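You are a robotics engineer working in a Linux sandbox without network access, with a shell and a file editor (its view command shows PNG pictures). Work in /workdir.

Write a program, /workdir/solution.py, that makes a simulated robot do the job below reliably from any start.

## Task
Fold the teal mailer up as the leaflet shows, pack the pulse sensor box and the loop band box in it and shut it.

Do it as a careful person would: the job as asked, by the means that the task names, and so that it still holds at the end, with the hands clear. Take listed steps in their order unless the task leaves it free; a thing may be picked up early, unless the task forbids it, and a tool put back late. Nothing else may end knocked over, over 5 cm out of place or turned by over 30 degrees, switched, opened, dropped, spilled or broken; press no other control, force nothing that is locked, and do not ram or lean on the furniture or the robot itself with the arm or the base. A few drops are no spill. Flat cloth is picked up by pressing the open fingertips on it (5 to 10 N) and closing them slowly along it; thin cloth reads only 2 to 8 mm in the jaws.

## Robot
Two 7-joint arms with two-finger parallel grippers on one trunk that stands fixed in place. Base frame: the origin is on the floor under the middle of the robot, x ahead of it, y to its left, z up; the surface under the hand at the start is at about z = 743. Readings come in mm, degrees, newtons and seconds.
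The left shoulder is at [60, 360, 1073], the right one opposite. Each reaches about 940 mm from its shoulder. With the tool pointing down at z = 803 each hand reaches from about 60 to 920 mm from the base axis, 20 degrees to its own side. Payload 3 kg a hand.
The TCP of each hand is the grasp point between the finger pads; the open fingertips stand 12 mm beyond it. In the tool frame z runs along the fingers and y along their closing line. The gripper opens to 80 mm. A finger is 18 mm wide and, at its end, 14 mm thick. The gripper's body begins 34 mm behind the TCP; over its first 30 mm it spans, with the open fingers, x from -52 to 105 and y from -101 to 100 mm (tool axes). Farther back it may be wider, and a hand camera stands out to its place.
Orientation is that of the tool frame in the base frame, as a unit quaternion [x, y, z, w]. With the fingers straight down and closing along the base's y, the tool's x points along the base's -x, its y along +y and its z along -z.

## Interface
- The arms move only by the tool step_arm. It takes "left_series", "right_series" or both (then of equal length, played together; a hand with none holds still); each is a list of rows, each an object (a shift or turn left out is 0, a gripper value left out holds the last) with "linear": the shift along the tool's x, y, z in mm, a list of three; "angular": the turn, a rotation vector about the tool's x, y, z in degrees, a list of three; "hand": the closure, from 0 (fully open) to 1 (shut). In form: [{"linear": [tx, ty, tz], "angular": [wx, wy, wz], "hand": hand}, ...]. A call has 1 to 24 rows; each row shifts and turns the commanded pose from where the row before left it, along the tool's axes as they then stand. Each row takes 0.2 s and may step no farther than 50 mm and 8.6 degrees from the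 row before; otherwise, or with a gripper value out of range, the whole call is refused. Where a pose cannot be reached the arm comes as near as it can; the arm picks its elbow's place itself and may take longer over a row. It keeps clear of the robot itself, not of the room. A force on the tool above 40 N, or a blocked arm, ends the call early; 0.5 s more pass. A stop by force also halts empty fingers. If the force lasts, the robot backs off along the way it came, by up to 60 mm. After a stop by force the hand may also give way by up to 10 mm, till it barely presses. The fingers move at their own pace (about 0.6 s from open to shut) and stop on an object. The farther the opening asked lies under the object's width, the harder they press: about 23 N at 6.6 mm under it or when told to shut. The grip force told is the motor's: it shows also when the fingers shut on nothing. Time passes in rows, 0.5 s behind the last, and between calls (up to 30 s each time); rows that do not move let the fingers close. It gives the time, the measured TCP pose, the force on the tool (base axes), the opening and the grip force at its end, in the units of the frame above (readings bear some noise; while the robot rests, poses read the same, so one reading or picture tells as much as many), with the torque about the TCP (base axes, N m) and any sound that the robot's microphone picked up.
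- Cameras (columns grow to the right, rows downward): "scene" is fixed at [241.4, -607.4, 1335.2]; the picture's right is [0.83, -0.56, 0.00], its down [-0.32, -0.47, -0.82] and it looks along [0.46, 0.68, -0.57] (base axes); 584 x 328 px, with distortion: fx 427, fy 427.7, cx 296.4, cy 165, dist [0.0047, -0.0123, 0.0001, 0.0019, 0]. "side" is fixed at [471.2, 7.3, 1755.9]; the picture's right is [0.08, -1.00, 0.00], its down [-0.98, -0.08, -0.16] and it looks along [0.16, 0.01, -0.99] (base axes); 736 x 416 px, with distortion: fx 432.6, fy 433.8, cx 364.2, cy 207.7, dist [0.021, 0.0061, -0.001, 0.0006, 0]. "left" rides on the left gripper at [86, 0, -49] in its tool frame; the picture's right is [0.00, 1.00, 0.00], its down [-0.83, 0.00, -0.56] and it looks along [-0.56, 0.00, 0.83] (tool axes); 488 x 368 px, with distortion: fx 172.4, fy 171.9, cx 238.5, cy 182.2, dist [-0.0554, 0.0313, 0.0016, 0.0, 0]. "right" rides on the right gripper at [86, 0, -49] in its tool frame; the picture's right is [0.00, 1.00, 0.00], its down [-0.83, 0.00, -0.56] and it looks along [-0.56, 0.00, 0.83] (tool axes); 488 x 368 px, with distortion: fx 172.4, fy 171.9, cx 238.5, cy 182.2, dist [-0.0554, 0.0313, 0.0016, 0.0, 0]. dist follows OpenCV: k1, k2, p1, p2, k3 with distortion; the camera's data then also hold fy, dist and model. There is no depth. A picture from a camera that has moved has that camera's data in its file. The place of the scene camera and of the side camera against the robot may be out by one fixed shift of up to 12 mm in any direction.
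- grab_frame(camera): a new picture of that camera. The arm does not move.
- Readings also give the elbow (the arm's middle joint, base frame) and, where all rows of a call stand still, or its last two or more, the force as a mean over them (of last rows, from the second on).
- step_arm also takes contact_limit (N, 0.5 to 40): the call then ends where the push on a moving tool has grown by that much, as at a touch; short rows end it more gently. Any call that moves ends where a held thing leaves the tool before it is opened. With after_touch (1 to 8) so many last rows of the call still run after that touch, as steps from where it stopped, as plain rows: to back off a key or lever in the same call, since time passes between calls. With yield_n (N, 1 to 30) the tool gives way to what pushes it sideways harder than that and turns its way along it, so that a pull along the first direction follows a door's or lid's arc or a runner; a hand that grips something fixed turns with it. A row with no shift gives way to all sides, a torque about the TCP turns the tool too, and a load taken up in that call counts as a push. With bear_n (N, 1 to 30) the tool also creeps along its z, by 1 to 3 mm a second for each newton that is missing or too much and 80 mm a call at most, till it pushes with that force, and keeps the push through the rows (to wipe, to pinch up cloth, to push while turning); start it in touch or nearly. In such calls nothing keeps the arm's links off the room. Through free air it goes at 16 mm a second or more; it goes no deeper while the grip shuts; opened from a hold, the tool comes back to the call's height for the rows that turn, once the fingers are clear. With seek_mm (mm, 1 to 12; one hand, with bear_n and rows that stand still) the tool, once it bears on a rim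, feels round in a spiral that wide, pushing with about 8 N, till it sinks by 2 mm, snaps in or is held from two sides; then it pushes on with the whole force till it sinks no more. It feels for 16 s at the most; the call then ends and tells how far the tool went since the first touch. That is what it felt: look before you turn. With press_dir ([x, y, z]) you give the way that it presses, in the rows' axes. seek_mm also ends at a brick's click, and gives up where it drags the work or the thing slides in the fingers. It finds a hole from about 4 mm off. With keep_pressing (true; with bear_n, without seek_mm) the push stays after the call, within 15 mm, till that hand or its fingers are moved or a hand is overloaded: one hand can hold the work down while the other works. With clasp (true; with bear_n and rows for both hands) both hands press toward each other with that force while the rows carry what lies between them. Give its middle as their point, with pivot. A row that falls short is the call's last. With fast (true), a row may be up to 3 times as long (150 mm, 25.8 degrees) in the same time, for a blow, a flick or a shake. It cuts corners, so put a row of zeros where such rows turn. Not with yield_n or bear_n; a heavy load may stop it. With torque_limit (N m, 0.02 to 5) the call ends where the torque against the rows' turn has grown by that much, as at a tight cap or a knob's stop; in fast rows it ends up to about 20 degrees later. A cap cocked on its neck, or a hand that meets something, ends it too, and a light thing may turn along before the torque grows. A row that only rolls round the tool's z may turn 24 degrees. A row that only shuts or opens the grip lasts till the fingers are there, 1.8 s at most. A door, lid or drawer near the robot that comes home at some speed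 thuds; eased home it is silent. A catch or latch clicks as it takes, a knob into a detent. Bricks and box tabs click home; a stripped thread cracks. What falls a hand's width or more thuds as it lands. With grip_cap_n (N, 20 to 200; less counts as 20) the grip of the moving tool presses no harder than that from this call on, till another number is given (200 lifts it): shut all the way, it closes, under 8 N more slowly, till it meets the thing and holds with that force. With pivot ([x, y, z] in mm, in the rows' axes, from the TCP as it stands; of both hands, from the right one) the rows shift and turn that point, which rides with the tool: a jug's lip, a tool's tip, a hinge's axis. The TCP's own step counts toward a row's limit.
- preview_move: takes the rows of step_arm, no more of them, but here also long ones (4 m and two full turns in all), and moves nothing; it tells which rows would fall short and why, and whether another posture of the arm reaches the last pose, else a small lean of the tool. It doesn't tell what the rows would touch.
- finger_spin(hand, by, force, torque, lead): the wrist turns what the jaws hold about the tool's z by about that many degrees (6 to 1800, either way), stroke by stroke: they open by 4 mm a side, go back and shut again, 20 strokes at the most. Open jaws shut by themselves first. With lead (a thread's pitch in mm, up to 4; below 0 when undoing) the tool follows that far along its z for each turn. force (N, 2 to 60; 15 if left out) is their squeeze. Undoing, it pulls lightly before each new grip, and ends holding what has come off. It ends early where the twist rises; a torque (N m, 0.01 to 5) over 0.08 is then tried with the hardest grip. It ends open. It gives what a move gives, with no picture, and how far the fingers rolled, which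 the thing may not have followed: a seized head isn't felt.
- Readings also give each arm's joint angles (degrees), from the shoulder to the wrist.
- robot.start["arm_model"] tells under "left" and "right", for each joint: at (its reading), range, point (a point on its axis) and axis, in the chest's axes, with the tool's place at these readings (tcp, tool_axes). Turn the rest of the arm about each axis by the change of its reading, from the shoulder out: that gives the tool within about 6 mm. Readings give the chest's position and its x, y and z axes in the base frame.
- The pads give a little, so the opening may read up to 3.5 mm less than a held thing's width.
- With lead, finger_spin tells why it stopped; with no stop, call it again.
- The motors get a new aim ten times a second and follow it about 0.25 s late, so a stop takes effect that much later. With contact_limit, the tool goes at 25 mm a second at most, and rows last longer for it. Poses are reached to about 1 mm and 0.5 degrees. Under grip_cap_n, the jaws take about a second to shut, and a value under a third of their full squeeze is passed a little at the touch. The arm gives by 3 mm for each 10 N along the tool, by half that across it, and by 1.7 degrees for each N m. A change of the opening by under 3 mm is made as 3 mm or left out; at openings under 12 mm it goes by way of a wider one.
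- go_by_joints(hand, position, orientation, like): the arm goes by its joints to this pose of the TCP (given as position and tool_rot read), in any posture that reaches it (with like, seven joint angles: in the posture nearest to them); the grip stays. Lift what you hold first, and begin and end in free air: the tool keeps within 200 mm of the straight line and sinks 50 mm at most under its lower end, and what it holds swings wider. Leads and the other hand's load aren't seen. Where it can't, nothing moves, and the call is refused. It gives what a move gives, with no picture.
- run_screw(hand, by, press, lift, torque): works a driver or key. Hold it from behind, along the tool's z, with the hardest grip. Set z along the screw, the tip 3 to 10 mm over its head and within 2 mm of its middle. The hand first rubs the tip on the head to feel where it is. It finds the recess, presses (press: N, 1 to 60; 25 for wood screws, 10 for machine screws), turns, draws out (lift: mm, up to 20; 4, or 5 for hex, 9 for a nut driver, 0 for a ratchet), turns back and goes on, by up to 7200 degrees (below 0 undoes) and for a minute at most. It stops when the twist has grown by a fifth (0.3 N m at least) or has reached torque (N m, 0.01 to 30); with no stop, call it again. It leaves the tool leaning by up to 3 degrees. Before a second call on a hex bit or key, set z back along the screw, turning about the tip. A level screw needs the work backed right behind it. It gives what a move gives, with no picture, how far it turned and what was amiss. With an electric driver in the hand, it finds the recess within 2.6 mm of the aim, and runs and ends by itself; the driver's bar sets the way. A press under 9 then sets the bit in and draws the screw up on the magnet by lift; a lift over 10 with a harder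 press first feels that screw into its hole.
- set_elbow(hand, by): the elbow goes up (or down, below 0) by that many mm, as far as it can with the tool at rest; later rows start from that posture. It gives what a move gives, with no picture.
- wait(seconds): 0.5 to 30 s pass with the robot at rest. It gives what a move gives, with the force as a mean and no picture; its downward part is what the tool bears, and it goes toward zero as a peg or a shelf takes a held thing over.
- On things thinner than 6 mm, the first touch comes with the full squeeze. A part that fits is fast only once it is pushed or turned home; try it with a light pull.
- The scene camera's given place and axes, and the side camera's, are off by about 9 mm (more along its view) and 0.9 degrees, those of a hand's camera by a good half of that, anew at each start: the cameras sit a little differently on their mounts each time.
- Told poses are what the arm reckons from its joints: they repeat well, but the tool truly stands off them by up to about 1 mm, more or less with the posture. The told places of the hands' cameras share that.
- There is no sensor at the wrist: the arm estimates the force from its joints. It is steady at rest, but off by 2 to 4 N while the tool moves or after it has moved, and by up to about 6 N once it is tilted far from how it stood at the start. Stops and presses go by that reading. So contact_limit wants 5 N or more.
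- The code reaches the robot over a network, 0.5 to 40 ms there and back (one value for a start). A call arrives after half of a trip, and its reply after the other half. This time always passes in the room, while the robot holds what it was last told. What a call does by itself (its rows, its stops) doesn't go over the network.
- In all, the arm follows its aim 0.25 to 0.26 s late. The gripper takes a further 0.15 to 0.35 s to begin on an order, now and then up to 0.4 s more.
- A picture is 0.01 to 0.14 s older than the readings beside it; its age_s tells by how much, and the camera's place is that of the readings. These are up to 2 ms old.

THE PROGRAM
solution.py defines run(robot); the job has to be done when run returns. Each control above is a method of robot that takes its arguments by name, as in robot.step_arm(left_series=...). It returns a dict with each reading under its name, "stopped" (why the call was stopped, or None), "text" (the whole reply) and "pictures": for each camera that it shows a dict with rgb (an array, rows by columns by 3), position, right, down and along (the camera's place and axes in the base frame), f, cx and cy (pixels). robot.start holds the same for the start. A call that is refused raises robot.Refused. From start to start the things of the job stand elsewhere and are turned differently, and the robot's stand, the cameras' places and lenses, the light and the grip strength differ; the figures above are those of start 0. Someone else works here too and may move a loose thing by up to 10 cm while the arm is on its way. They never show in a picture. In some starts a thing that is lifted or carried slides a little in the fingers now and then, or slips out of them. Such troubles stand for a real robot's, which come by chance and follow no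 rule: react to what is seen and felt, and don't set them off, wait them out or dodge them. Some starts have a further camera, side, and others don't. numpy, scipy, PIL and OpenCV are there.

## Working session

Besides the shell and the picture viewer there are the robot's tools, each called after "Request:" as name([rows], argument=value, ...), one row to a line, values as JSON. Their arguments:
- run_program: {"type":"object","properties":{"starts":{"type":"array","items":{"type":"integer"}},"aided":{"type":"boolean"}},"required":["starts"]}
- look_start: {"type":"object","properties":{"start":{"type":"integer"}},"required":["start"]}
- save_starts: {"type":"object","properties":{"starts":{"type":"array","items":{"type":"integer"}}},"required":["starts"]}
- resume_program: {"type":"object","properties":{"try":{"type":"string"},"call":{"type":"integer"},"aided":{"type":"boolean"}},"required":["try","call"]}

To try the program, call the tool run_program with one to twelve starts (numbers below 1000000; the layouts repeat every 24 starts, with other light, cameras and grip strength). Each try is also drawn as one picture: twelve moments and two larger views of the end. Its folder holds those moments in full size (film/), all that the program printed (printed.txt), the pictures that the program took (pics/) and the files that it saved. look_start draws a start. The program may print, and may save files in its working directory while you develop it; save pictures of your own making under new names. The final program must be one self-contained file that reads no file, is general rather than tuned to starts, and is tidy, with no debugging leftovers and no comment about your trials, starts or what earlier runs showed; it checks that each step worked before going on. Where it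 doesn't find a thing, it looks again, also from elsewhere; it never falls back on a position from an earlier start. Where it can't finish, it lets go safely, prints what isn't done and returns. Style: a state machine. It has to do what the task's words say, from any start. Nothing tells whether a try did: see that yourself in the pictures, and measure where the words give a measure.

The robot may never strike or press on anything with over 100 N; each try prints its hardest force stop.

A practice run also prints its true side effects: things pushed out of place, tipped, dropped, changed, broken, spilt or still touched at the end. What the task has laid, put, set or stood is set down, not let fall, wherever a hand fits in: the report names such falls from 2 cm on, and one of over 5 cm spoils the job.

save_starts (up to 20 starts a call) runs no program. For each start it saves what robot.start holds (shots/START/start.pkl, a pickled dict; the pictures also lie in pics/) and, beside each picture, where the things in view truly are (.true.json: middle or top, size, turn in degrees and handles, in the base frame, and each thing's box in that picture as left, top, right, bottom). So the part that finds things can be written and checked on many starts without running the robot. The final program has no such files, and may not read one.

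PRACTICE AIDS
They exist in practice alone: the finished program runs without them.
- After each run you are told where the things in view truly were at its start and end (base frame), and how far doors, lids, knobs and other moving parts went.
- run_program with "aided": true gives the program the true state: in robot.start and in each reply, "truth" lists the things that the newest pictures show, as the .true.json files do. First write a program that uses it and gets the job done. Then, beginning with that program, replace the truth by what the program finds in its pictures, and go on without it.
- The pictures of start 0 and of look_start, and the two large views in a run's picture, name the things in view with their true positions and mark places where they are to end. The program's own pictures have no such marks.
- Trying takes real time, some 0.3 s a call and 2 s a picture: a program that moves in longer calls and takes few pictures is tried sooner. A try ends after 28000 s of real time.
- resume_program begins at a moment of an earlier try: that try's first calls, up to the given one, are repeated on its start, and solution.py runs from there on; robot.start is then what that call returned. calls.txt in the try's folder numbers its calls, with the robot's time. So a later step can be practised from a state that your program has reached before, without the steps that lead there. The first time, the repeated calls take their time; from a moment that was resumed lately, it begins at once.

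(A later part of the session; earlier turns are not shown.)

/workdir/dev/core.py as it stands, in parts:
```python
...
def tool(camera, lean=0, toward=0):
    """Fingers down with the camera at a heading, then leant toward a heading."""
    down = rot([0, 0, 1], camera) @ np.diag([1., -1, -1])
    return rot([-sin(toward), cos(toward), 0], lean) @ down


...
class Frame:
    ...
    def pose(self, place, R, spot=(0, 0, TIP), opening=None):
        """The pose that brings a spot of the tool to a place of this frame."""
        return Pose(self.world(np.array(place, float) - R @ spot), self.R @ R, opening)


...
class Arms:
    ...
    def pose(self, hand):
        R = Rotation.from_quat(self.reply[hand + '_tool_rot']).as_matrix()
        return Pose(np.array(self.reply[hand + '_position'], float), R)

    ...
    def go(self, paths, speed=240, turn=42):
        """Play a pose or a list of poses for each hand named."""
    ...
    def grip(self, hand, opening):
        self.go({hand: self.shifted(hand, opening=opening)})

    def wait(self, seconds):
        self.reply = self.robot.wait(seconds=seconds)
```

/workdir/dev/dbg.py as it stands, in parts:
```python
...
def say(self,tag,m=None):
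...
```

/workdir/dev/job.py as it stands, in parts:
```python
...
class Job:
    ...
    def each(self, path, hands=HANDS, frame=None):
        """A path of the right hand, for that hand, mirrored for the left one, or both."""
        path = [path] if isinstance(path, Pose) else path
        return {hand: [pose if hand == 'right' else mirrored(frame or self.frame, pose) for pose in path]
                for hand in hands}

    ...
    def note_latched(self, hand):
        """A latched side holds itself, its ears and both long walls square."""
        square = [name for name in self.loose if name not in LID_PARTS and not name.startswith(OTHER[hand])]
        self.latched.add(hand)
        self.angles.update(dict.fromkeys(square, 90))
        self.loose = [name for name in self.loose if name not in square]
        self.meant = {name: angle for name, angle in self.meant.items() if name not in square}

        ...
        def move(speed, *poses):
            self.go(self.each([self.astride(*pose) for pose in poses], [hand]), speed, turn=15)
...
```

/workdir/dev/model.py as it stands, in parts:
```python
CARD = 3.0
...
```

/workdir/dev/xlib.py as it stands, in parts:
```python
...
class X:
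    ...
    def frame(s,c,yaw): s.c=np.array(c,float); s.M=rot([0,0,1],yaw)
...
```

```bash
cd /workdir
dev/rep job.py <<'E'
        for depth in (9, 6, 5):
            self.arms.grip(hand, 0)
            self.arms.wait(1)
            self.say('pinch')
            self.arms.grip(hand, 7)
=====
        for depth in (9, 7, 6):
            self.pinch_wall(hand)
            self.arms.grip(hand, 7)
#####
    def latch(self, hand):
=====
    def pinch_wall(self, hand):
        """Pinch a side wall shut. While its tabs jam on the floor, rock the hand so that it lifts the inner wall."""
        self.arms.grip(hand, 0)
        self.arms.wait(1)
        self.say('pinch')
        for _ in range(6):
            gap = self.arms.opening(hand)
            if gap < 3 * CARD + 1:
                break
            for lean, opening in ((0, gap - 1), (-8, gap - 1), (-8, 0), (0, 0)):
                self.go(self.each(self.frame.pose([95, 0, 23], tool(-90, lean, 0), opening=opening), [hand]), turn=10)
                self.say(f'rock {lean}')

    def latch(self, hand):
E
dev/mk 074_start126 roll_sides
```

```text
resume 074_start126 call 243
```

```bash
cd /workdir && dev/mk 074_start126 roll_sides stop=pack
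```

```text
resume 074_start126 call 243
```

Request:
resume_program(try="074_start126", call=243, aided=true)

```text
start 126: the program ran to its end; ended at 644 s after 46 calls; force stops 0; side effects: none; picture: runs/075_start126/film.png
truly, at the start (base frame, mm): teal mailer middle [609.0, -23.0, 732.0], turned -121.0 degrees; pulse sensor box middle [713.0, 236.0, 739.0], turned -156.0 degrees; teal mailer inside top [612.0, -25.0, 733.0], turned -121.0 degrees; loop band box middle [668.0, -309.0, 739.0], turned 39.0 degrees; teal mailer right back ear middle [619.0, -170.0, 732.0], turned to 0.0 degrees (shut 90.0, open 0.0); teal mailer right inner wall middle [507.0, -191.0, 732.0], turned to 0.0 degrees (shut 90.0, open 0.0); teal mailer right wall top middle [524.0, -162.0, 732.0], turned to 0.0 degrees (shut 90.0, open 0.0); teal mailer right outer wall middle [541.0, -133.0, 732.0], turned to -0.0 degrees (shut 90.0, open 0.0); teal mailer right lid wing middle [700.0, -207.0, 732.0], turned to 0.0 degrees (shut 90.0, open 0.0); teal mailer left front ear middle [598.0, 124.0, 732.0], turned to -0.0 degrees (shut 90.0, open 0.0); teal mailer right front ear middle [473.0, -81.0, 732.0], turned to -0.0 degrees (shut 90.0, open 0.0); teal mailer back wall middle [683.0, -68.0, 732.0], turned to -0.0 degrees (shut 90.0, open 0.0); teal mailer lid middle [756.0, -113.0, 732.0], turned to -0.0 degrees (shut 90.0, open 0.0); teal mailer left wall top middle [693.0, 116.0, 732.0], turned to 0.0 degrees (shut 90.0, open 0.0); teal mailer left inner wall middle [710.0, 145.0, 732.0], turned to 0.0 degrees (shut 90.0, open 0.0); teal mailer left outer wall middle [676.0, 87.0, 732.0], turned to -0.0 degrees (shut 90.0, open 0.0)
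truly, at the end (base frame, mm): teal mailer middle [543.0, -70.0, 732.0], turned -90.0 degrees; pulse sensor box middle [566.0, 328.0, 739.0], turned -155.0 degrees; teal mailer inside top [547.0, -70.0, 733.0], turned -90.0 degrees; loop band box middle [555.0, -444.0, 739.0], turned 39.0 degrees; teal mailer right wall top middle [542.0, -165.0, 793.0], turned to 88.2 degrees (shut 90.0, open 0.0); teal mailer left wall top middle [544.0, 25.0, 793.0], turned to 88.0 degrees (shut 90.0, open 0.0); teal mailer right front ear middle [510.0, -165.0, 761.0], turned to 89.5 degrees (shut 90.0, open 0.0); teal mailer left front ear middle [512.0, 26.0, 761.0], turned to 89.5 degrees (shut 90.0, open 0.0); teal mailer right lid wing middle [600.0, -180.0, 849.0], turned to 0.0 degrees (shut 90.0, open 0.0); teal mailer left lid wing middle [602.0, 39.0, 849.0], turned to 0.0 degrees (shut 90.0, open 0.0); teal mailer right outer wall middle [542.0, -168.0, 763.0], turned to 89.5 degrees (shut 90.0, open 0.0); teal mailer left outer wall middle [544.0, 29.0, 763.0], turned to 89.5 degrees (shut 90.0, open 0.0); teal mailer right inner wall middle [542.0, -161.0, 763.0], turned to 91.1 degrees (shut 90.0, open 0.0); teal mailer left inner wall middle [544.0, 22.0, 763.0], turned to 91.3 degrees (shut 90.0, open 0.0); teal mailer right back ear middle [574.0, -165.0, 761.0], turned to 89.5 degrees (shut 90.0, open 0.0); teal mailer left back ear middle [576.0, 25.0, 761.0], turned to 89.5 degrees (shut 90.0, open 0.0)
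truly, parts that move: teal mailer right back ear turns from 90 (shut) to 0 (open) degrees: 0 at the start, -43.4 to 138.8 on the way, 89.5 at the end; teal mailer right inner wall turns from 90 (shut) to 0 (open) degrees: 0 at the start, 0 to 110.9 on the way, 91.1 at the end; teal mailer right wall top turns from 90 (shut) to 0 (open) degrees: 0 at the start, -0.1 to 89.3 on the way, 88.2 at the end; teal mailer right outer wall turns from 90 (shut) to 0 (open) degrees: -0 at the start, -2.1 to 90.4 on the way, 89.5 at the end; teal mailer right lid wing turns from 90 (shut) to 0 (open) degrees: 0 at the start, 0 to 0 on the way, 0 at the end; teal mailer left front ear turns from 90 (shut) to 0 (open) degrees: -0 at the start, -42.8 to 145.2 on the way, 89.5 at the end; teal mailer right front ear turns from 90 (shut) to 0 (open) degrees: -0 at the start, -42.8 to 145 on the way, 89.5 at the end; teal mailer back wall turns from 90 (shut) to 0 (open) degrees: -0 at the start, -1.4 to 151.7 on the way, 89.2 at the end
```

```bash
cd /workdir && cut -c1-170 $(ls -d runs/* | tail -1)/log.txt | head -70
```

```text
243 == roll_sides t=565 | moved -1,0,-0 y-1 t0 | F89 B86 lf86 lb83 lo18 lt19 li4 rf86 rb82 ro18 rt19 ri4
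248 see 0.77 at [540.8 -69.5 730.1] -90.5 err 1.6 -0.2 y0.5  :
251 =upright rlag 0.9,-0.2,0.7 | moved -3,-1,1 y1 t1 | F89? B86? lf88 lb86 lo72 lt31 li9 rf87 rb86 ro67 rt34 ri10
252 level llag 0.2,-0.2,2.2 rlag 0.0,-0.6,1.1 | moved -3,0,-0 y-0 t0 | B84 lf90 lb90 lo90 lt75 li14 rf89 rb89 ro88 rt79 ri14
257 pinch rlag -0.6,0.4,1.7 rgrip 19.0/16N | moved 4,1,1 y1 t0 | B86 lb88 lo82 lt87 li11 rt84 ri82
258 rock 0 | moved 3,1,-0 y1 t0 | rt81 ri87
259 rock -8 rgrip 20.5/6N | moved 2,1,-0 y1 t0 | ro90 rt79 ri89
260 rock -8 rlag 0.3,0.0,2.5 rgrip 10.9/21N | moved -2,1,-0 y-0 t0 | rt70 ri110
261 rock 0 rgrip 9.1/15N | lt88
  ! 263 heard: click, click
263 pressed 20.8 rlag -1.0,0.7,9.4 rgrip 9.4/6N | moved -2,1,-0 y-0 t0 | B88 rt81 ri99
266 seated rlag -1.7,0.5,10.5 | lo79 rt89 ri91
273 pinch llag 1.1,0.2,2.1 lgrip 18.1/15N | moved -4,2,1 y1 t0 | lo89 lt82 li86
274 rock 0 llag 0.2,0.1,0.9 lgrip 18.9/3N | moved -4,2,-0 y1 t0 | 
275 rock -8 llag 0.6,0.1,1.8 lgrip 20.2/8N | moved -3,2,-0 y1 t0 | lb90 lt76 li92
276 rock -8 lgrip 10.9/21N | moved 1,3,-0 y1 t0 | lt74 li106
277 rock 0 lgrip 9.3/19N | moved 0,2,-0 y1 t0 | lt70 li110
  ! 279 heard: click, click
279 pressed 20.6 llag 1.4,0.9,9.6 lgrip 9.4/7N | moved 1,2,-0 y1 t0 | lt81 li100
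282 seated llag 2.7,0.9,10.7 | moved 0,2,-0 y-0 t0 | lt89 li91
284 == roll_sides t=639 | moved 0,2,-0 y1 t0 | F89 B89 lf90 lb90 lo90 lt88 li91 rf90 rb90 ro90 rt88 ri91
289 see 0.69 at [543.4 -70.7 730.1] -90.5 err 0.7 0.4 y-0.5  :
289 == pack t=644 | F89 B89 lf90 lb90 lo90 lt88 li91 rf90 rb90 ro90 rt88 ri91
```

```bash
cd /workdir && dev/rep job.py <<'E'
            if self.arms.clicks > clicks:
                self.note_latched(hand)
                break
        self.arms.grip(hand, 40)
        move(8, (75, 7, 40))
        self.say('seated')
=====
            if self.arms.clicks > clicks:
                self.note_latched(hand)
                break
        self.arms.grip(hand, 40)
        move(8, (75, 7, 40))
        self.say('seated')
        if self.arms.clicks > clicks:
            self.note_latched(hand)
#####
                self.say(f'rock {lean}')
=====
            self.say('rocked')
E
sed -n '/def note_latched/,/# Packing/p' dev/job.py; dev/mk
```

```text
    def note_latched(self, hand):
        """A latched side holds itself, its ears and both long walls square."""
        square = [name for name in self.loose if name not in LID_PARTS and not name.startswith(OTHER[hand])]
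        self.latched.add(hand)
        self.angles.update(dict.fromkeys(square, 90))
        self.loose = [name for name in self.loose if name not in square]
        self.meant = {name: angle for name, angle in self.meant.items() if name not in square}

    def pinch_wall(self, hand):
        """Pinch a side wall shut. While its tabs jam on the floor, rock the hand so that it lifts the inner wall."""
        self.arms.grip(hand, 0)
        self.arms.wait(1)
        self.say('pinch')
        for _ in range(6):
            gap = self.arms.opening(hand)
            if gap < 3 * CARD + 1:
                break
            for lean, opening in ((0, gap - 1), (-8, gap - 1), (-8, 0), (0, 0)):
                self.go(self.each(self.frame.pose([95, 0, 23], tool(-90, lean, 0), opening=opening), [hand]), turn=10)
            self.say('rocked')

    def latch(self, hand):
        """Pinch an inner wall upright and press the wall down with the palm, till its tabs click into their slots."""
        def move(speed, *poses):
            self.go(self.each([self.astride(*pose) for pose in poses], [hand]), speed, turn=15)
        clicks = self.arms.clicks
        move(12, (58, 55, 46, 10), (63, 36, 38, 3), (72, 22, 28), (77, 21, 23), (83, 22, 17), (90, 23, 10), (95, 23, 0))
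        for depth in (9, 7, 6):
            self.pinch_wall(hand)
            self.arms.grip(hand, 7)
            move(8, (91.5, depth, 7))
            self.say(f"pressed {self.arms.reply[hand + '_force'][2]}")
            move(25, (91.5, 20, 7))
            if self.arms.clicks > clicks:
                self.note_latched(hand)
                break
        self.arms.grip(hand, 40)
        move(8, (75, 7, 40))
        self.say('seated')
        if self.arms.clicks > clicks:
            self.note_latched(hand)
        self.go(self.each([self.astride(75, 30, 40), self.frame.pose([95, -25, 100], tool(-90))], [hand]))
        self.stand_by([hand])

    # Packing and shutting
```

Request:
run_program(starts=[130,131,132,133,134,135,136,137,138,139,140,141], aided=true)

```text
start 130: the program ran to its end; ended at 846 s after 362 calls; force stops 0; side effects: none; picture: runs/076_start130/film.png
truly, at the start (base frame, mm): teal mailer middle [575.0, -24.0, 737.0], turned -103.0 degrees; pulse sensor box middle [593.0, 317.0, 744.0], turned -113.0 degrees; teal mailer inside top [579.0, -25.0, 738.0], turned -103.0 degrees; loop band box middle [664.0, -333.0, 744.0], turned 97.0 degrees; teal mailer right inner wall middle [532.0, -215.0, 737.0], turned to 0.0 degrees (shut 90.0, open 0.0); teal mailer right wall top middle [539.0, -183.0, 737.0], turned to 0.0 degrees (shut 90.0, open 0.0); teal mailer right outer wall middle [547.0, -150.0, 737.0], turned to -0.0 degrees (shut 90.0, open 0.0); teal mailer right back ear middle [632.0, -160.0, 737.0], turned to 0.0 degrees (shut 90.0, open 0.0); teal mailer right front ear middle [465.0, -122.0, 737.0], turned to -0.0 degrees (shut 90.0, open 0.0); teal mailer left front ear middle [518.0, 112.0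, 737.0], turned to -0.0 degrees (shut 90.0, open 0.0); teal mailer left inner wall middle [618.0, 167.0, 737.0], turned to 0.0 degrees (shut 90.0, open 0.0); teal mailer right lid wing middle [720.0, -169.0, 737.0], turned to 0.0 degrees (shut 90.0, open 0.0); teal mailer left wall top middle [611.0, 135.0, 737.0], turned to 0.0 degrees (shut 90.0, open 0.0); teal mailer left outer wall middle [603.0, 102.0, 737.0], turned to -0.0 degrees (shut 90.0, open 0.0); teal mailer back wall middle [660.0, -43.0, 737.0], turned to -0.0 degrees (shut 90.0, open 0.0); teal mailer front wall middle [490.0, -5.0, 737.0], turned to 0.0 degrees (shut 90.0, open 0.0)
truly, at the end (base frame, mm): teal mailer middle [526.0, -75.0, 737.0], turned -92.0 degrees; pulse sensor box middle [532.0, -40.0, 747.0], turned 178.0 degrees; teal mailer inside top [530.0, -75.0, 738.0], turned -92.0 degrees; loop band box middle [530.0, -110.0, 747.0], turned 178.0 degrees; teal mailer right wall top middle [523.0, -170.0, 798.0], turned to 88.7 degrees (shut 90.0, open 0.0); teal mailer right front ear middle [491.0, -169.0, 766.0], turned to 89.5 degrees (shut 90.0, open 0.0); teal mailer left wall top middle [530.0, 20.0, 798.0], turned to 88.4 degrees (shut 90.0, open 0.0); teal mailer left front ear middle [498.0, 22.0, 766.0], turned to 89.5 degrees (shut 90.0, open 0.0); teal mailer right outer wall middle [523.0, -173.0, 768.0], turned to 89.5 degrees (shut 90.0, open 0.0); teal mailer right inner wall middle [523.0, -166.0, 768.0], turned to 90.6 degrees (shut 90.0, open 0.0); teal mailer left outer wall middle [530.0, 24.0, 768.0], turned to 89.5 degrees (shut 90.0, open 0.0); teal mailer right lid wing middle [524.0, -157.0, 774.0], turned to 103.2 degrees (shut 90.0, open 0.0); teal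 mailer left inner wall middle [530.0, 17.0, 768.0], turned to 90.9 degrees (shut 90.0, open 0.0); teal mailer left lid wing middle [530.0, 8.0, 774.0], turned to 102.0 degrees (shut 90.0, open 0.0); teal mailer right back ear middle [554.0, -171.0, 766.0], turned to 89.5 degrees (shut 90.0, open 0.0); teal mailer left back ear middle [561.0, 19.0, 766.0], turned to 89.5 degrees (shut 90.0, open 0.0)
truly, parts that move: teal mailer right inner wall turns from 90 (shut) to 0 (open) degrees: 0 at the start, 0 to 107 on the way, 90.6 at the end; teal mailer right wall top turns from 90 (shut) to 0 (open) degrees: 0 at the start, -0.2 to 89.8 on the way, 88.7 at the end; teal mailer right outer wall turns from 90 (shut) to 0 (open) degrees: -0 at the start, -2.1 to 90.4 on the way, 89.5 at the end; teal mailer right back ear turns from 90 (shut) to 0 (open) degrees: 0 at the start, -41.7 to 144.1 on the way, 89.5 at the end; teal mailer right front ear turns from 90 (shut) to 0 (open) degrees: -0 at the start, -50.9 to 143.9 on the way, 89.5 at the end; teal mailer left front ear turns from 90 (shut) to 0 (open) degrees: -0 at the start, -50.9 to 145.3 on the way, 89.5 at the end; teal mailer left inner wall turns from 90 (shut) to 0 (open) degrees: 0 at the start, 0 to 105.8 on the way, 90.9 at the end; teal mailer right lid wing turns from 90 (shut) to 0 (open) degrees: 0 at the start, 0 to 172 on the way, 103.2 at the end

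start 131: the program ran to its end; ended at 847 s after 368 calls; force stops 0; side effects: none; picture: runs/076_start131/film.png
truly, at the start (base frame, mm): teal mailer middle [584.0, 38.0, 742.0], turned -91.0 degrees; pulse sensor box middle [731.0, 289.0, 749.0], turned -118.0 degrees; teal mailer inside top [588.0, 38.0, 743.0], turned -91.0 degrees; loop band box middle [602.0, -280.0, 749.0], turned 21.0 degrees; teal mailer right inner wall middle [581.0, -158.0, 742.0], turned to 0.0 degrees (shut 90.0, open 0.0); teal mailer right wall top middle [582.0, -125.0, 742.0], turned to 0.0 degrees (shut 90.0, open 0.0); teal mailer right outer wall middle [582.0, -91.0, 742.0], turned to -0.0 degrees (shut 90.0, open 0.0); teal mailer right front ear middle [497.0, -81.0, 742.0], turned to -0.0 degrees (shut 90.0, open 0.0); teal mailer left inner wall middle [586.0, 234.0, 742.0], turned to 0.0 degrees (shut 90.0, open 0.0); teal mailer left wall top middle [586.0, 201.0, 742.0], turned to 0.0 degrees (shut 90.0, open 0.0); teal mailer right back ear middle [668.0, -83.0, 742.0], turned to 0.0 degrees (shut 90.0, open 0.0); teal mailer left back ear middle [671.0, 157.0, 742.0], turned to 0.0 degrees (shut 90.0, open 0.0); teal mailer left outer wall middle [585.0, 167.0, 742.0], turned to -0.0 degrees (shut 90.0, open 0.0); teal mailer left lid wing middle [758.0, 145.0, 742.0], turned to 0.0 degrees (shut 90.0, open 0.0); teal mailer left front ear middle [500.0, 159.0, 742.0], turned to -0.0 degrees (shut 90.0, open 0.0); teal mailer right lid wing middle [756.0, -74.0, 742.0], turned to 0.0 degrees (shut 90.0, open 0.0)
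truly, at the end (base frame, mm): teal mailer middle [528.0, -70.0, 742.0], turned -88.0 degrees; pulse sensor box middle [532.0, -35.0, 752.0], turned -178.0 degrees; teal mailer inside top [532.0, -70.0, 743.0], turned -88.0 degrees; loop band box middle [534.0, -105.0, 752.0], turned 2.0 degrees; teal mailer left wall top middle [525.0, 25.0, 803.0], turned to 89.8 degrees (shut 90.0, open 0.0); teal mailer right wall top middle [531.0, -165.0, 803.0], turned to 89.3 degrees (shut 90.0, open 0.0); teal mailer right front ear middle [499.0, -166.0, 771.0], turned to 89.5 degrees (shut 90.0, open 0.0); teal mailer left front ear middle [493.0, 24.0, 771.0], turned to 89.5 degrees (shut 90.0, open 0.0); teal mailer left outer wall middle [525.0, 28.0, 772.0], turned to 89.5 degrees (shut 90.0, open 0.0); teal mailer right outer wall middle [531.0, -169.0, 772.0], turned to 89.5 degrees (shut 90.0, open 0.0); teal mailer left inner wall middle [525.0, 21.0, 773.0], turned to 89.5 degrees (shut 90.0, open 0.0); teal mailer right inner wall middle [531.0, -161.0, 773.0], turned to 90.0 degrees (shut 90.0, open 0.0); teal mailer left lid wing middle [526.0, 12.0, 778.0], turned to 101.8 degrees (shut 90.0, open 0.0); teal mailer right lid wing middle [531.0, -152.0, 778.0], turned to 103.3 degrees (shut 90.0, open 0.0); teal mailer left back ear middle [556.0, 26.0, 770.0], turned to 89.5 degrees (shut 90.0, open 0.0); teal mailer right back ear middle [562.0, -164.0, 770.0], turned to 89.5 degrees (shut 90.0, open 0.0)
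truly, parts that move: teal mailer right inner wall turns from 90 (shut) to 0 (open) degrees: 0 at the start, 0 to 103.7 on the way, 90 at the end; teal mailer right wall top turns from 90 (shut) to 0 (open) degrees: 0 at the start, -0.2 to 90.3 on the way, 89.3 at the end; teal mailer right outer wall turns from 90 (shut) to 0 (open) degrees: -0 at the start, -2.5 to 90.4 on the way, 89.5 at the end; teal mailer right front ear turns from 90 (shut) to 0 (open) degrees: -0 at the start, -46.3 to 143.4 on the way, 89.5 at the end; teal mailer left inner wall turns from 90 (shut) to 0 (open) degrees: 0 at the start, 0 to 106.4 on the way, 89.5 at the end; teal mailer left wall top turns from 90 (shut) to 0 (open) degrees: 0 at the start, -0.3 to 91.5 on the way, 89.8 at the end; teal mailer right back ear turns from 90 (shut) to 0 (open) degrees: 0 at the start, -45.2 to 143.1 on the way, 89.5 at the end; teal mailer left back ear turns from 90 (shut) to 0 (open) degrees: 0 at the start, -45.2 to 141.4 on the way, 89.5 at the end

start 132: the program ran to its end; ended at 860 s after 373 calls; force stops 0; side effects: none; picture: runs/076_start132/film.png
truly, at the start (base frame, mm): teal mailer middle [642.0, -112.0, 745.0], turned -10.0 degrees; pulse sensor box middle [695.0, 256.0, 753.0], turned 115.0 degrees; teal mailer inside top [642.0, -108.0, 747.0], turned -10.0 degrees; loop band box middle [662.0, -365.0, 752.0], turned -122.0 degrees; teal mailer left lid wing middle [563.0, 77.0, 745.0], turned to 0.0 degrees (shut 90.0, open 0.0); teal mailer left back ear middle [538.0, -7.0, 745.0], turned to 0.0 degrees (shut 90.0, open 0.0); teal mailer lid middle [671.0, 58.0, 745.0], turned to -0.0 degrees (shut 90.0, open 0.0); teal mailer tuck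 flap middle [685.0, 139.0, 745.0], turned to -0.0 degrees (shut 90.0, open 0.0); teal mailer back wall middle [656.0, -26.0, 745.0], turned to -0.0 degrees (shut 90.0, open 0.0); teal mailer left outer wall middle [515.0, -90.0, 745.0], turned to -0.0 degrees (shut 90.0, open 0.0); teal mailer left wall top middle [481.0, -84.0, 745.0], turned to -0.0 degrees (shut 90.0, open 0.0); teal mailer left inner wall middle [448.0, -78.0, 745.0], turned to -0.0 degrees (shut 90.0, open 0.0); teal mailer right lid wing middle [779.0, 40.0, 745.0], turned to 0.0 degrees (shut 90.0, open 0.0); teal mailer right back ear middle [774.0, -48.0, 745.0], turned to 0.0 degrees (shut 90.0, open 0.0); teal mailer left front ear middle [509.0, -176.0, 745.0], turned to -0.0 degrees (shut 90.0, open 0.0); teal mailer front wall middle [627.0, -197.0, 745.0], turned to 0.0 degrees (shut 90.0, open 0.0)
truly, at the end (base frame, mm): teal mailer middle [556.0, -78.0, 745.0], turned -93.0 degrees; pulse sensor box middle [561.0, -43.0, 756.0], turned 178.0 degrees; teal mailer inside top [560.0, -78.0, 747.0], turned -93.0 degrees; loop band box middle [558.0, -112.0, 755.0], turned 177.0 degrees; teal mailer right wall top middle [551.0, -173.0, 806.0], turned to 89.6 degrees (shut 90.0, open 0.0); teal mailer right front ear middle [520.0, -171.0, 775.0], turned to 89.5 degrees (shut 90.0, open 0.0); teal mailer left wall top middle [560.0, 18.0, 806.0], turned to 88.6 degrees (shut 90.0, open 0.0); teal mailer left front ear middle [529.0, 19.0, 775.0], turned to 89.5 degrees (shut 90.0, open 0.0); teal mailer right outer wall middle [551.0, -176.0, 776.0], turned to 89.5 degrees (shut 90.0, open 0.0); teal mailer right inner wall middle [552.0, -169.0, 776.0], turned to 89.8 degrees (shut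 90.0, open 0.0); teal mailer right lid wing middle [553.0, -161.0, 782.0], turned to 100.1 degrees (shut 90.0, open 0.0); teal mailer left outer wall middle [561.0, 21.0, 776.0], turned to 89.5 degrees (shut 90.0, open 0.0); teal mailer left inner wall middle [560.0, 14.0, 776.0], turned to 90.8 degrees (shut 90.0, open 0.0); teal mailer left lid wing middle [561.0, 5.0, 782.0], turned to 100.8 degrees (shut 90.0, open 0.0); teal mailer right back ear middle [582.0, -174.0, 774.0], turned to 89.5 degrees (shut 90.0, open 0.0); teal mailer left back ear middle [591.0, 16.0, 774.0], turned to 89.5 degrees (shut 90.0, open 0.0)
truly, parts that move: teal mailer left lid wing turns from 90 (shut) to 0 (open) degrees: 0 at the start, 0 to 168.4 on the way, 100.8 at the end; teal mailer left back ear turns from 90 (shut) to 0 (open) degrees: 0 at the start, -46 to 142.7 on the way, 89.5 at the end; teal mailer lid turns from 90 (shut) to 0 (open) degrees: -0 at the start, -4 to 91.5 on the way, 91.5 at the end; teal mailer tuck flap turns from 90 (shut) to 0 (open) degrees: -0 at the start, -0 to 110 on the way, 88.1 at the end; teal mailer back wall turns from 90 (shut) to 0 (open) degrees: -0 at the start, -1.7 to 152.4 on the way, 90.9 at the end; teal mailer left outer wall turns from 90 (shut) to 0 (open) degrees: -0 at the start, -2.1 to 90.4 on the way, 89.5 at the end; teal mailer left wall top turns from 90 (shut) to 0 (open) degrees: -0 at the start, -0.2 to 92.6 on the way, 88.6 at the end; teal mailer left inner wall turns from 90 (shut) to 0 (open) degrees: -0 at the start, -0 to 106.4 on the way, 90.8 at the end

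start 133: the program ran to its end; ended at 819 s after 354 calls; force stops 1, the hardest at 40 N; side effects: none; picture: runs/076_start133/film.png
truly, at the start (base frame, mm): teal mailer middle [559.0, -62.0, 733.0], turned -101.0 degrees; pulse sensor box middle [538.0, 252.0, 740.0], turned 110.0 degrees; teal mailer inside top [563.0, -63.0, 734.0], turned -101.0 degrees; loop band box middle [609.0, -478.0, 740.0], turned -20.0 degrees; teal mailer left wall top middle [590.0, 97.0, 733.0], turned to 0.0 degrees (shut 90.0, open 0.0); teal mailer left inner wall middle [597.0, 130.0, 733.0], turned to 0.0 degrees (shut 90.0, open 0.0); teal mailer left outer wall middle [584.0, 64.0, 733.0], turned to -0.0 degrees (shut 90.0, open 0.0); teal mailer left front ear middle [498.0, 72.0, 733.0], turned to -0.0 degrees (shut 90.0, open 0.0); teal mailer left back ear middle [666.0, 39.0, 733.0], turned to 0.0 degrees (shut 90.0, open 0.0); teal mailer front wall middle [474.0, -45.0, 733.0], turned to 0.0 degrees (shut 90.0, open 0.0); teal mailer right inner wall middle [520.0, -255.0, 733.0], turned to 0.0 degrees (shut 90.0, open 0.0); teal mailer right wall top middle [527.0, -222.0, 733.0], turned to 0.0 degrees (shut 90.0, open 0.0); teal mailer back wall middle [644.0, -79.0, 733.0], turned to -0.0 degrees (shut 90.0, open 0.0); teal mailer right outer wall middle [534.0, -189.0, 733.0], turned to -0.0 degrees (shut 90.0, open 0.0); teal mailer left lid wing middle [750.0, 11.0, 733.0], turned to 0.0 degrees (shut 90.0, open 0.0); teal mailer right back ear middle [619.0, -197.0, 733.0], turned to 0.0 degrees (shut 90.0, open 0.0)
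truly, at the end (base frame, mm): teal mailer middle [525.0, -74.0, 733.0], turned -95.0 degrees; pulse sensor box middle [534.0, -41.0, 743.0], turned 176.0 degrees; teal mailer inside top [529.0, -75.0, 734.0], turned -95.0 degrees; loop band box middle [528.0, -110.0, 743.0], turned -5.0 degrees; teal mailer right wall top middle [518.0, -169.0, 794.0], turned to 88.4 degrees (shut 90.0, open 0.0); teal mailer right front ear middle [486.0, -167.0, 762.0], turned to 89.5 degrees (shut 90.0, open 0.0); teal mailer left wall top middle [533.0, 21.0, 794.0], turned to 87.8 degrees (shut 90.0, open 0.0); teal mailer left front ear middle [501.0, 23.0, 762.0], turned to 89.5 degrees (shut 90.0, open 0.0); teal mailer right outer wall middle [517.0, -173.0, 764.0], turned to 89.5 degrees (shut 90.0, open 0.0); teal mailer right inner wall middle [518.0, -166.0, 764.0], turned to 91.0 degrees (shut 90.0, open 0.0); teal mailer left outer wall middle [533.0, 24.0, 764.0], turned to 89.5 degrees (shut 90.0, open 0.0); teal mailer right lid wing middle [519.0, -156.0, 770.0], turned to 103.3 degrees (shut 90.0, open 0.0); teal mailer left inner wall middle [533.0, 17.0, 764.0], turned to 91.5 degrees (shut 90.0, open 0.0); teal mailer left lid wing middle [533.0, 7.0, 770.0], turned to 102.6 degrees (shut 90.0, open 0.0); teal mailer left back ear middle [564.0, 18.0, 762.0], turned to 89.5 degrees (shut 90.0, open 0.0); teal mailer front wall middle [469.0, -70.0, 763.0], turned to 89.3 degrees (shut 90.0, open 0.0)
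truly, parts that move: teal mailer left wall top turns from 90 (shut) to 0 (open) degrees: 0 at the start, -0.2 to 89.7 on the way, 87.8 at the end; teal mailer left inner wall turns from 90 (shut) to 0 (open) degrees: 0 at the start, 0 to 106.5 on the way, 91.5 at the end; teal mailer left outer wall turns from 90 (shut) to 0 (open) degrees: -0 at the start, -2.3 to 90.4 on the way, 89.5 at the end; teal mailer left front ear turns from 90 (shut) to 0 (open) degrees: -0 at the start, -44.7 to 142.8 on the way, 89.5 at the end; teal mailer left back ear turns from 90 (shut) to 0 (open) degrees: 0 at the start, -38.5 to 140.9 on the way, 89.5 at the end; teal mailer front wall turns from 90 (shut) to 0 (open) degrees: 0 at the start, -3.3 to 152.3 on the way, 89.3 at the end; teal mailer right inner wall turns from 90 (shut) to 0 (open) degrees: 0 at the start, 0 to 107.1 on the way, 91 at the end; teal mailer right wall top turns from 90 (shut) to 0 (open) degrees: 0 at the start, -0.1 to 89.6 on the way, 88.4 at the end

start 134: the program ran to its end; ended at 879 s after 380 calls; force stops 1, the hardest at 40 N; side effects: none; picture: runs/076_start134/film.png
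truly, at the start (base frame, mm): teal mailer middle [578.0, 132.0, 741.0], turned -133.0 degrees; pulse sensor box middle [664.0, 414.0, 749.0], turned -5.0 degrees; teal mailer inside top [581.0, 130.0, 743.0], turned -133.0 degrees; loop band box middle [759.0, -359.0, 748.0], turned 56.0 degrees; teal mailer left front ear middle [597.0, 278.0, 741.0], turned to -0.0 degrees (shut 90.0, open 0.0); teal mailer front wall middle [515.0, 191.0, 741.0], turned to 0.0 degrees (shut 90.0, open 0.0); teal mailer left wall top middle [689.0, 252.0, 741.0], turned to 0.0 degrees (shut 90.0, open 0.0); teal mailer left outer wall middle [666.0, 227.0, 741.0], turned to -0.0 degrees (shut 90.0, open 0.0); teal mailer left inner wall middle [712.0, 276.0, 741.0], turned to 0.0 degrees (shut 90.0, open 0.0); teal mailer right lid wing middle [631.0, -66.0, 741.0], turned to 0.0 degrees (shut 90.0, open 0.0); teal mailer right back ear middle [559.0, -14.0, 741.0], turned to 0.0 degrees (shut 90.0, open 0.0); teal mailer right inner wall middle [445.0, -12.0, 741.0], turned to 0.0 degrees (shut 90.0, open 0.0); teal mailer right wall top middle [467.0, 13.0, 741.0], turned to 0.0 degrees (shut 90.0, open 0.0); teal mailer right outer wall middle [490.0, 38.0, 741.0], turned to -0.0 degrees (shut 90.0, open 0.0); teal mailer left back ear middle [722.0, 162.0, 741.0], turned to 0.0 degrees (shut 90.0, open 0.0); teal mailer lid middle [705.0, 15.0, 741.0], turned to -0.0 degrees (shut 90.0, open 0.0)
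truly, at the end (base frame, mm): teal mailer middle [531.0, -72.0, 741.0], turned -92.0 degrees; pulse sensor box middle [537.0, -37.0, 752.0], turned -2.0 degrees; loop band box middle [534.0, -108.0, 751.0], turned -2.0 degrees; teal mailer right wall top middle [528.0, -167.0, 803.0], turned to 88.4 degrees (shut 90.0, open 0.0); teal mailer left wall top middle [534.0, 23.0, 803.0], turned to 88.4 degrees (shut 90.0, open 0.0); teal mailer right front ear middle [496.0, -166.0, 771.0], turned to 89.5 degrees (shut 90.0, open 0.0); teal mailer left front ear middle [502.0, 24.0, 771.0], turned to 89.5 degrees (shut 90.0, open 0.0); teal mailer right outer wall middle [527.0, -170.0, 772.0], turned to 89.5 degrees (shut 90.0, open 0.0); teal mailer left outer wall middle [534.0, 27.0, 772.0], turned to 89.5 degrees (shut 90.0, open 0.0); teal mailer right inner wall middle [528.0, -163.0, 773.0], turned to 91.0 degrees (shut 90.0, open 0.0); teal mailer right lid wing middle [529.0, -155.0, 778.0], turned to 101.3 degrees (shut 90.0, open 0.0); teal mailer left inner wall middle [534.0, 19.0, 773.0], turned to 90.9 degrees (shut 90.0, open 0.0); teal mailer left lid wing middle [534.0, 11.0, 778.0], turned to 101.3 degrees (shut 90.0, open 0.0); teal mailer right back ear middle [559.0, -168.0, 770.0], turned to 89.5 degrees (shut 90.0, open 0.0); teal mailer left back ear middle [565.0, 22.0, 770.0], turned to 89.5 degrees (shut 90.0, open 0.0); teal mailer front wall middle [474.0, -70.0, 772.0], turned to 89.3 degrees (shut 90.0, open 0.0)
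truly, parts that move: teal mailer left front ear turns from 90 (shut) to 0 (open) degrees: -0 at the start, -44.8 to 146.3 on the way, 89.5 at the end; teal mailer front wall turns from 90 (shut) to 0 (open) degrees: 0 at the start, -6.6 to 152.4 on the way, 89.3 at the end; teal mailer left wall top turns from 90 (shut) to 0 (open) degrees: 0 at the start, -0.2 to 98 on the way, 88.4 at the end; teal mailer left outer wall turns from 90 (shut) to 0 (open) degrees: -0 at the start, -2.1 to 90.4 on the way, 89.5 at the end; teal mailer left inner wall turns from 90 (shut) to 0 (open) degrees: 0 at the start, 0 to 105.5 on the way, 90.9 at the end; teal mailer right lid wing turns from 90 (shut) to 0 (open) degrees: 0 at the start, 0 to 169 on the way, 101.3 at the end; teal mailer right back ear turns from 90 (shut) to 0 (open) degrees: 0 at the start, -45 to 142.8 on the way, 89.5 at the end; teal mailer right inner wall turns from 90 (shut) to 0 (open) degrees: 0 at the start, 0 to 107.6 on the way, 91 at the end

start 135: the program ran to its end; ended at 842 s after 356 calls; force stops 0; side effects: none; picture: runs/076_start135/film.png
truly, at the start (base frame, mm): teal mailer middle [619.0, 23.0, 731.0], turned -40.0 degrees; pulse sensor box middle [781.0, 443.0, 739.0], turned 15.0 degrees; teal mailer inside top [621.0, 26.0, 733.0], turned -40.0 degrees; loop band box middle [552.0, -230.0, 738.0], turned 108.0 degrees; teal mailer left back ear middle [581.0, 166.0, 731.0], turned to 0.0 degrees (shut 90.0, open 0.0); teal mailer left inner wall middle [467.0, 148.0, 731.0], turned to 0.0 degrees (shut 90.0, open 0.0); teal mailer right front ear middle [656.0, -119.0, 731.0], turned to -0.0 degrees (shut 90.0, open 0.0); teal mailer left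 wall top middle [493.0, 127.0, 731.0], turned to -0.0 degrees (shut 90.0, open 0.0); teal mailer left lid wing middle [645.0, 226.0, 731.0], turned to 0.0 degrees (shut 90.0, open 0.0); teal mailer left outer wall middle [519.0, 106.0, 731.0], turned to -0.0 degrees (shut 90.0, open 0.0); teal mailer right wall top middle [744.0, -81.0, 731.0], turned to 0.0 degrees (shut 90.0, open 0.0); teal mailer right outer wall middle [718.0, -59.0, 731.0], turned to -0.0 degrees (shut 90.0, open 0.0); teal mailer right inner wall middle [770.0, -102.0, 731.0], turned to 0.0 degrees (shut 90.0, open 0.0); teal mailer front wall middle [563.0, -44.0, 731.0], turned to 0.0 degrees (shut 90.0, open 0.0); teal mailer left front ear middle [472.0, 34.0, 731.0], turned to -0.0 degrees (shut 90.0, open 0.0); teal mailer back wall middle [674.0, 90.0, 731.0], turned to -0.0 degrees (shut 90.0, open 0.0)
truly, at the end (base frame, mm): teal mailer middle [534.0, -49.0, 731.0], turned -95.0 degrees; pulse sensor box middle [542.0, -15.0, 742.0], turned -5.0 degrees; teal mailer inside top [538.0, -50.0, 733.0], turned -95.0 degrees; loop band box middle [536.0, -83.0, 741.0], turned 176.0 degrees; teal mailer right wall top middle [526.0, -144.0, 793.0], turned to 90.1 degrees (shut 90.0, open 0.0); teal mailer right front ear middle [495.0, -141.0, 761.0], turned to 89.5 degrees (shut 90.0, open 0.0); teal mailer left wall top middle [542.0, 46.0, 793.0], turned to 88.2 degrees (shut 90.0, open 0.0); teal mailer left front ear middle [511.0, 48.0, 761.0], turned to 89.5 degrees (shut 90.0, open 0.0); teal mailer right outer wall middle [526.0, -147.0, 762.0], turned to 89.5 degrees (shut 90.0, open 0.0); teal mailer right inner wall middle [527.0, -140.0, 763.0], turned to 89.2 degrees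 (shut 90.0, open 0.0); teal mailer right lid wing middle [528.0, -131.0, 768.0], turned to 101.7 degrees (shut 90.0, open 0.0); teal mailer left outer wall middle [543.0, 49.0, 762.0], turned to 89.5 degrees (shut 90.0, open 0.0); teal mailer left inner wall middle [542.0, 42.0, 763.0], turned to 91.1 degrees (shut 90.0, open 0.0); teal mailer left lid wing middle [542.0, 32.0, 768.0], turned to 102.6 degrees (shut 90.0, open 0.0); teal mailer right back ear middle [557.0, -147.0, 760.0], turned to 89.5 degrees (shut 90.0, open 0.0); teal mailer left back ear middle [573.0, 43.0, 760.0], turned to 89.5 degrees (shut 90.0, open 0.0)
truly, parts that move: teal mailer left back ear turns from 90 (shut) to 0 (open) degrees: 0 at the start, -47.4 to 141 on the way, 89.5 at the end; teal mailer left inner wall turns from 90 (shut) to 0 (open) degrees: 0 at the start, 0 to 106.5 on the way, 91.1 at the end; teal mailer right front ear turns from 90 (shut) to 0 (open) degrees: -0 at the start, -45.6 to 143.7 on the way, 89.5 at the end; teal mailer left wall top turns from 90 (shut) to 0 (open) degrees: -0 at the start, -0.2 to 96.7 on the way, 88.2 at the end; teal mailer left lid wing turns from 90 (shut) to 0 (open) degrees: 0 at the start, 0 to 171.2 on the way, 102.6 at the end; teal mailer left outer wall turns from 90 (shut) to 0 (open) degrees: -0 at the start, -2.4 to 90.4 on the way, 89.5 at the end; teal mailer right wall top turns from 90 (shut) to 0 (open) degrees: 0 at the start, -0.2 to 91.4 on the way, 90.1 at the end; teal mailer right outer wall turns from 90 (shut) to 0 (open) degrees: -0 at the start, -2.3 to 90.4 on the way, 89.5 at the end

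start 136: the program ran to its end; ended at 853 s after 367 calls; force stops 0; side effects: none; picture: runs/076_start136/film.png
truly, at the start (base frame, mm): teal mailer middle [561.0, 7.0, 751.0], turned -122.0 degrees; pulse sensor box middle [617.0, 318.0, 758.0], turned 132.0 degrees; teal mailer inside top [564.0, 5.0, 752.0], turned -122.0 degrees; loop band box middle [611.0, -268.0, 758.0], turned -62.0 degrees; teal mailer right lid wing middle [649.0, -178.0, 751.0], turned to 0.0 degrees (shut 90.0, open 0.0); teal mailer right back ear middle [569.0, -140.0, 751.0], turned to 0.0 degrees (shut 90.0, open 0.0); teal mailer right wall top middle [474.0, -131.0, 751.0], turned to 0.0 degrees (shut 90.0, open 0.0); teal mailer right inner wall middle [456.0, -159.0, 751.0], turned to 0.0 degrees (shut 90.0, open 0.0); teal mailer right outer wall middle [492.0, -102.0, 751.0], turned to -0.0 degrees (shut 90.0, open 0.0); teal mailer lid middle [707.0, -85.0, 751.0], turned to -0.0 degrees (shut 90.0, open 0.0); teal mailer back wall middle [634.0, -39.0, 751.0], turned to -0.0 degrees (shut 90.0, open 0.0); teal mailer tuck flap middle [776.0, -128.0, 751.0], turned to -0.0 degrees (shut 90.0, open 0.0); teal mailer left inner wall middle [665.0, 173.0, 751.0], turned to 0.0 degrees (shut 90.0, open 0.0); teal mailer left wall top middle [647.0, 145.0, 751.0], turned to 0.0 degrees (shut 90.0, open 0.0); teal mailer right front ear middle [424.0, -49.0, 751.0], turned to -0.0 degrees (shut 90.0, open 0.0); teal mailer left front ear middle [552.0, 154.0, 751.0], turned to -0.0 degrees (shut 90.0, open 0.0)
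truly, at the end (base frame, mm): teal mailer middle [531.0, -72.0, 751.0], turned -93.0 degrees; pulse sensor box middle [539.0, -36.0, 761.0], turned 177.0 degrees; teal mailer inside top [535.0, -72.0, 752.0], turned -93.0 degrees; loop band box middle [535.0, -107.0, 761.0], turned -3.0 degrees; teal mailer right wall top middle [527.0, -167.0, 812.0], turned to 92.6 degrees (shut 90.0, open 0.0); teal mailer left wall top middle [536.0, 23.0, 812.0], turned to 88.5 degrees (shut 90.0, open 0.0); teal mailer right front ear middle [495.0, -165.0, 780.0], turned to 89.5 degrees (shut 90.0, open 0.0); teal mailer left front ear middle [504.0, 25.0, 780.0], turned to 89.5 degrees (shut 90.0, open 0.0); teal mailer right outer wall middle [527.0, -170.0, 782.0], turned to 89.6 degrees (shut 90.0, open 0.0); teal mailer right inner wall middle [527.0, -163.0, 782.0], turned to 86.7 degrees (shut 90.0, open 0.0); teal mailer left outer wall middle [536.0, 27.0, 782.0], turned to 89.5 degrees (shut 90.0, open 0.0); teal mailer right lid wing middle [528.0, -153.0, 788.0], turned to 103.3 degrees (shut 90.0, open 0.0); teal mailer left inner wall middle [536.0, 20.0, 782.0], turned to 90.9 degrees (shut 90.0, open 0.0); teal mailer left lid wing middle [536.0, 11.0, 788.0], turned to 101.8 degrees (shut 90.0, open 0.0); teal mailer right back ear middle [558.0, -168.0, 780.0], turned to 89.5 degrees (shut 90.0, open 0.0); teal mailer left back ear middle [567.0, 22.0, 780.0], turned to 89.5 degrees (shut 90.0, open 0.0)
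truly, parts that move: teal mailer right lid wing turns from 90 (shut) to 0 (open) degrees: 0 at the start, 0 to 172 on the way, 103.3 at the end; teal mailer right back ear turns from 90 (shut) to 0 (open) degrees: 0 at the start, -40.6 to 140.9 on the way, 89.5 at the end; teal mailer right wall top turns from 90 (shut) to 0 (open) degrees: 0 at the start, -0.2 to 94 on the way, 92.6 at the end; teal mailer right inner wall turns from 90 (shut) to 0 (open) degrees: 0 at the start, 0 to 110.1 on the way, 86.7 at the end; teal mailer right outer wall turns from 90 (shut) to 0 (open) degrees: -0 at the start, -2.1 to 90.4 on the way, 89.6 at the end; teal mailer lid turns from 90 (shut) to 0 (open) degrees: -0 at the start, -1.6 to 91.4 on the way, 91.4 at the end; teal mailer back wall turns from 90 (shut) to 0 (open) degrees: -0 at the start, -0.8 to 151 on the way, 91 at the end; teal mailer tuck flap turns from 90 (shut) to 0 (open) degrees: -0 at the start, -0 to 109.6 on the way, 88.1 at the end

start 137: the program ran to its end; ended at 871 s after 380 calls; force stops 0; side effects: none; picture: runs/076_start137/film.png
truly, at the start (base frame, mm): teal mailer middle [615.0, 31.0, 740.0], turned -33.0 degrees; pulse sensor box middle [581.0, 336.0, 748.0], turned -52.0 degrees; teal mailer inside top [617.0, 35.0, 742.0], turned -33.0 degrees; loop band box middle [582.0, -351.0, 747.0], turned 94.0 degrees; teal mailer left lid wing middle [617.0, 236.0, 740.0], turned to 0.0 degrees (shut 90.0, open 0.0); teal mailer left back ear middle [561.0, 169.0, 740.0], turned to 0.0 degrees (shut 90.0, open 0.0); teal mailer right front ear middle [668.0, -106.0, 740.0], turned to -0.0 degrees (shut 90.0, open 0.0); teal mailer lid middle [709.0,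 176.0, 740.0], turned to -0.0 degrees (shut 90.0, open 0.0); teal mailer tuck flap middle [753.0, 244.0, 740.0], turned to -0.0 degrees (shut 90.0, open 0.0); teal mailer front wall middle [567.0, -41.0, 740.0], turned to 0.0 degrees (shut 90.0, open 0.0); teal mailer back wall middle [662.0, 104.0, 740.0], turned to -0.0 degrees (shut 90.0, open 0.0); teal mailer left wall top middle [478.0, 120.0, 740.0], turned to -0.0 degrees (shut 90.0, open 0.0); teal mailer left outer wall middle [507.0, 102.0, 740.0], turned to -0.0 degrees (shut 90.0, open 0.0); teal mailer left inner wall middle [450.0, 138.0, 740.0], turned to 0.0 degrees (shut 90.0, open 0.0); teal mailer right outer wall middle [723.0, -39.0, 740.0], turned to -0.0 degrees (shut 90.0, open 0.0); teal mailer right wall top middle [751.0, -58.0, 740.0], turned to 0.0 degrees (shut 90.0, open 0.0)
truly, at the end (base frame, mm): teal mailer middle [527.0, -75.0, 740.0], turned -93.0 degrees; pulse sensor box middle [534.0, -40.0, 751.0], turned -2.0 degrees; loop band box middle [531.0, -110.0, 750.0], turned 178.0 degrees; teal mailer right wall top middle [523.0, -170.0, 802.0], turned to 87.8 degrees (shut 90.0, open 0.0); teal mailer left wall top middle [531.0, 20.0, 802.0], turned to 88.0 degrees (shut 90.0, open 0.0); teal mailer left front ear middle [499.0, 21.0, 770.0], turned to 89.5 degrees (shut 90.0, open 0.0); teal mailer right outer wall middle [523.0, -174.0, 771.0], turned to 89.6 degrees (shut 90.0, open 0.0); teal mailer right inner wall middle [523.0, -166.0, 772.0], turned to 91.6 degrees (shut 90.0, open 0.0); teal mailer left outer wall middle [531.0, 23.0, 771.0], turned to 89.5 degrees (shut 90.0, open 0.0); teal mailer right lid wing middle [524.0, -157.0, 777.0], turned to 102.8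 degrees (shut 90.0, open 0.0); teal mailer left inner wall middle [531.0, 16.0, 772.0], turned to 91.3 degrees (shut 90.0, open 0.0); teal mailer left lid wing middle [531.0, 7.0, 777.0], turned to 102.9 degrees (shut 90.0, open 0.0); teal mailer right back ear middle [554.0, -172.0, 769.0], turned to 89.5 degrees (shut 90.0, open 0.0); teal mailer left back ear middle [562.0, 18.0, 769.0], turned to 89.5 degrees (shut 90.0, open 0.0); teal mailer front wall middle [470.0, -73.0, 771.0], turned to 89.3 degrees (shut 90.0, open 0.0); teal mailer tuck flap middle [473.0, -73.0, 770.0], turned to 88.2 degrees (shut 90.0, open 0.0)
truly, parts that move: teal mailer left lid wing turns from 90 (shut) to 0 (open) degrees: 0 at the start, 0 to 171.6 on the way, 102.9 at the end; teal mailer left back ear turns from 90 (shut) to 0 (open) degrees: 0 at the start, -41.7 to 142.6 on the way, 89.5 at the end; teal mailer right front ear turns from 90 (shut) to 0 (open) degrees: -0 at the start, -44 to 144.1 on the way, 89.5 at the end; teal mailer lid turns from 90 (shut) to 0 (open) degrees: -0 at the start, -1.6 to 91.3 on the way, 91.3 at the end; teal mailer tuck flap turns from 90 (shut) to 0 (open) degrees: -0 at the start, -0 to 109.1 on the way, 88.2 at the end; teal mailer front wall turns from 90 (shut) to 0 (open) degrees: 0 at the start, -4.9 to 152.2 on the way, 89.3 at the end; teal mailer back wall turns from 90 (shut) to 0 (open) degrees: -0 at the start, -1.7 to 151.3 on the way, 91.1 at the end; teal mailer left wall top turns from 90 (shut) to 0 (open) degrees: -0 at the start, -0.2 to 90.7 on the way, 88 at the end

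start 138: the program ran to its end; ended at 880 s after 379 calls; force stops 0; side effects: none; picture: runs/076_start138/film.png
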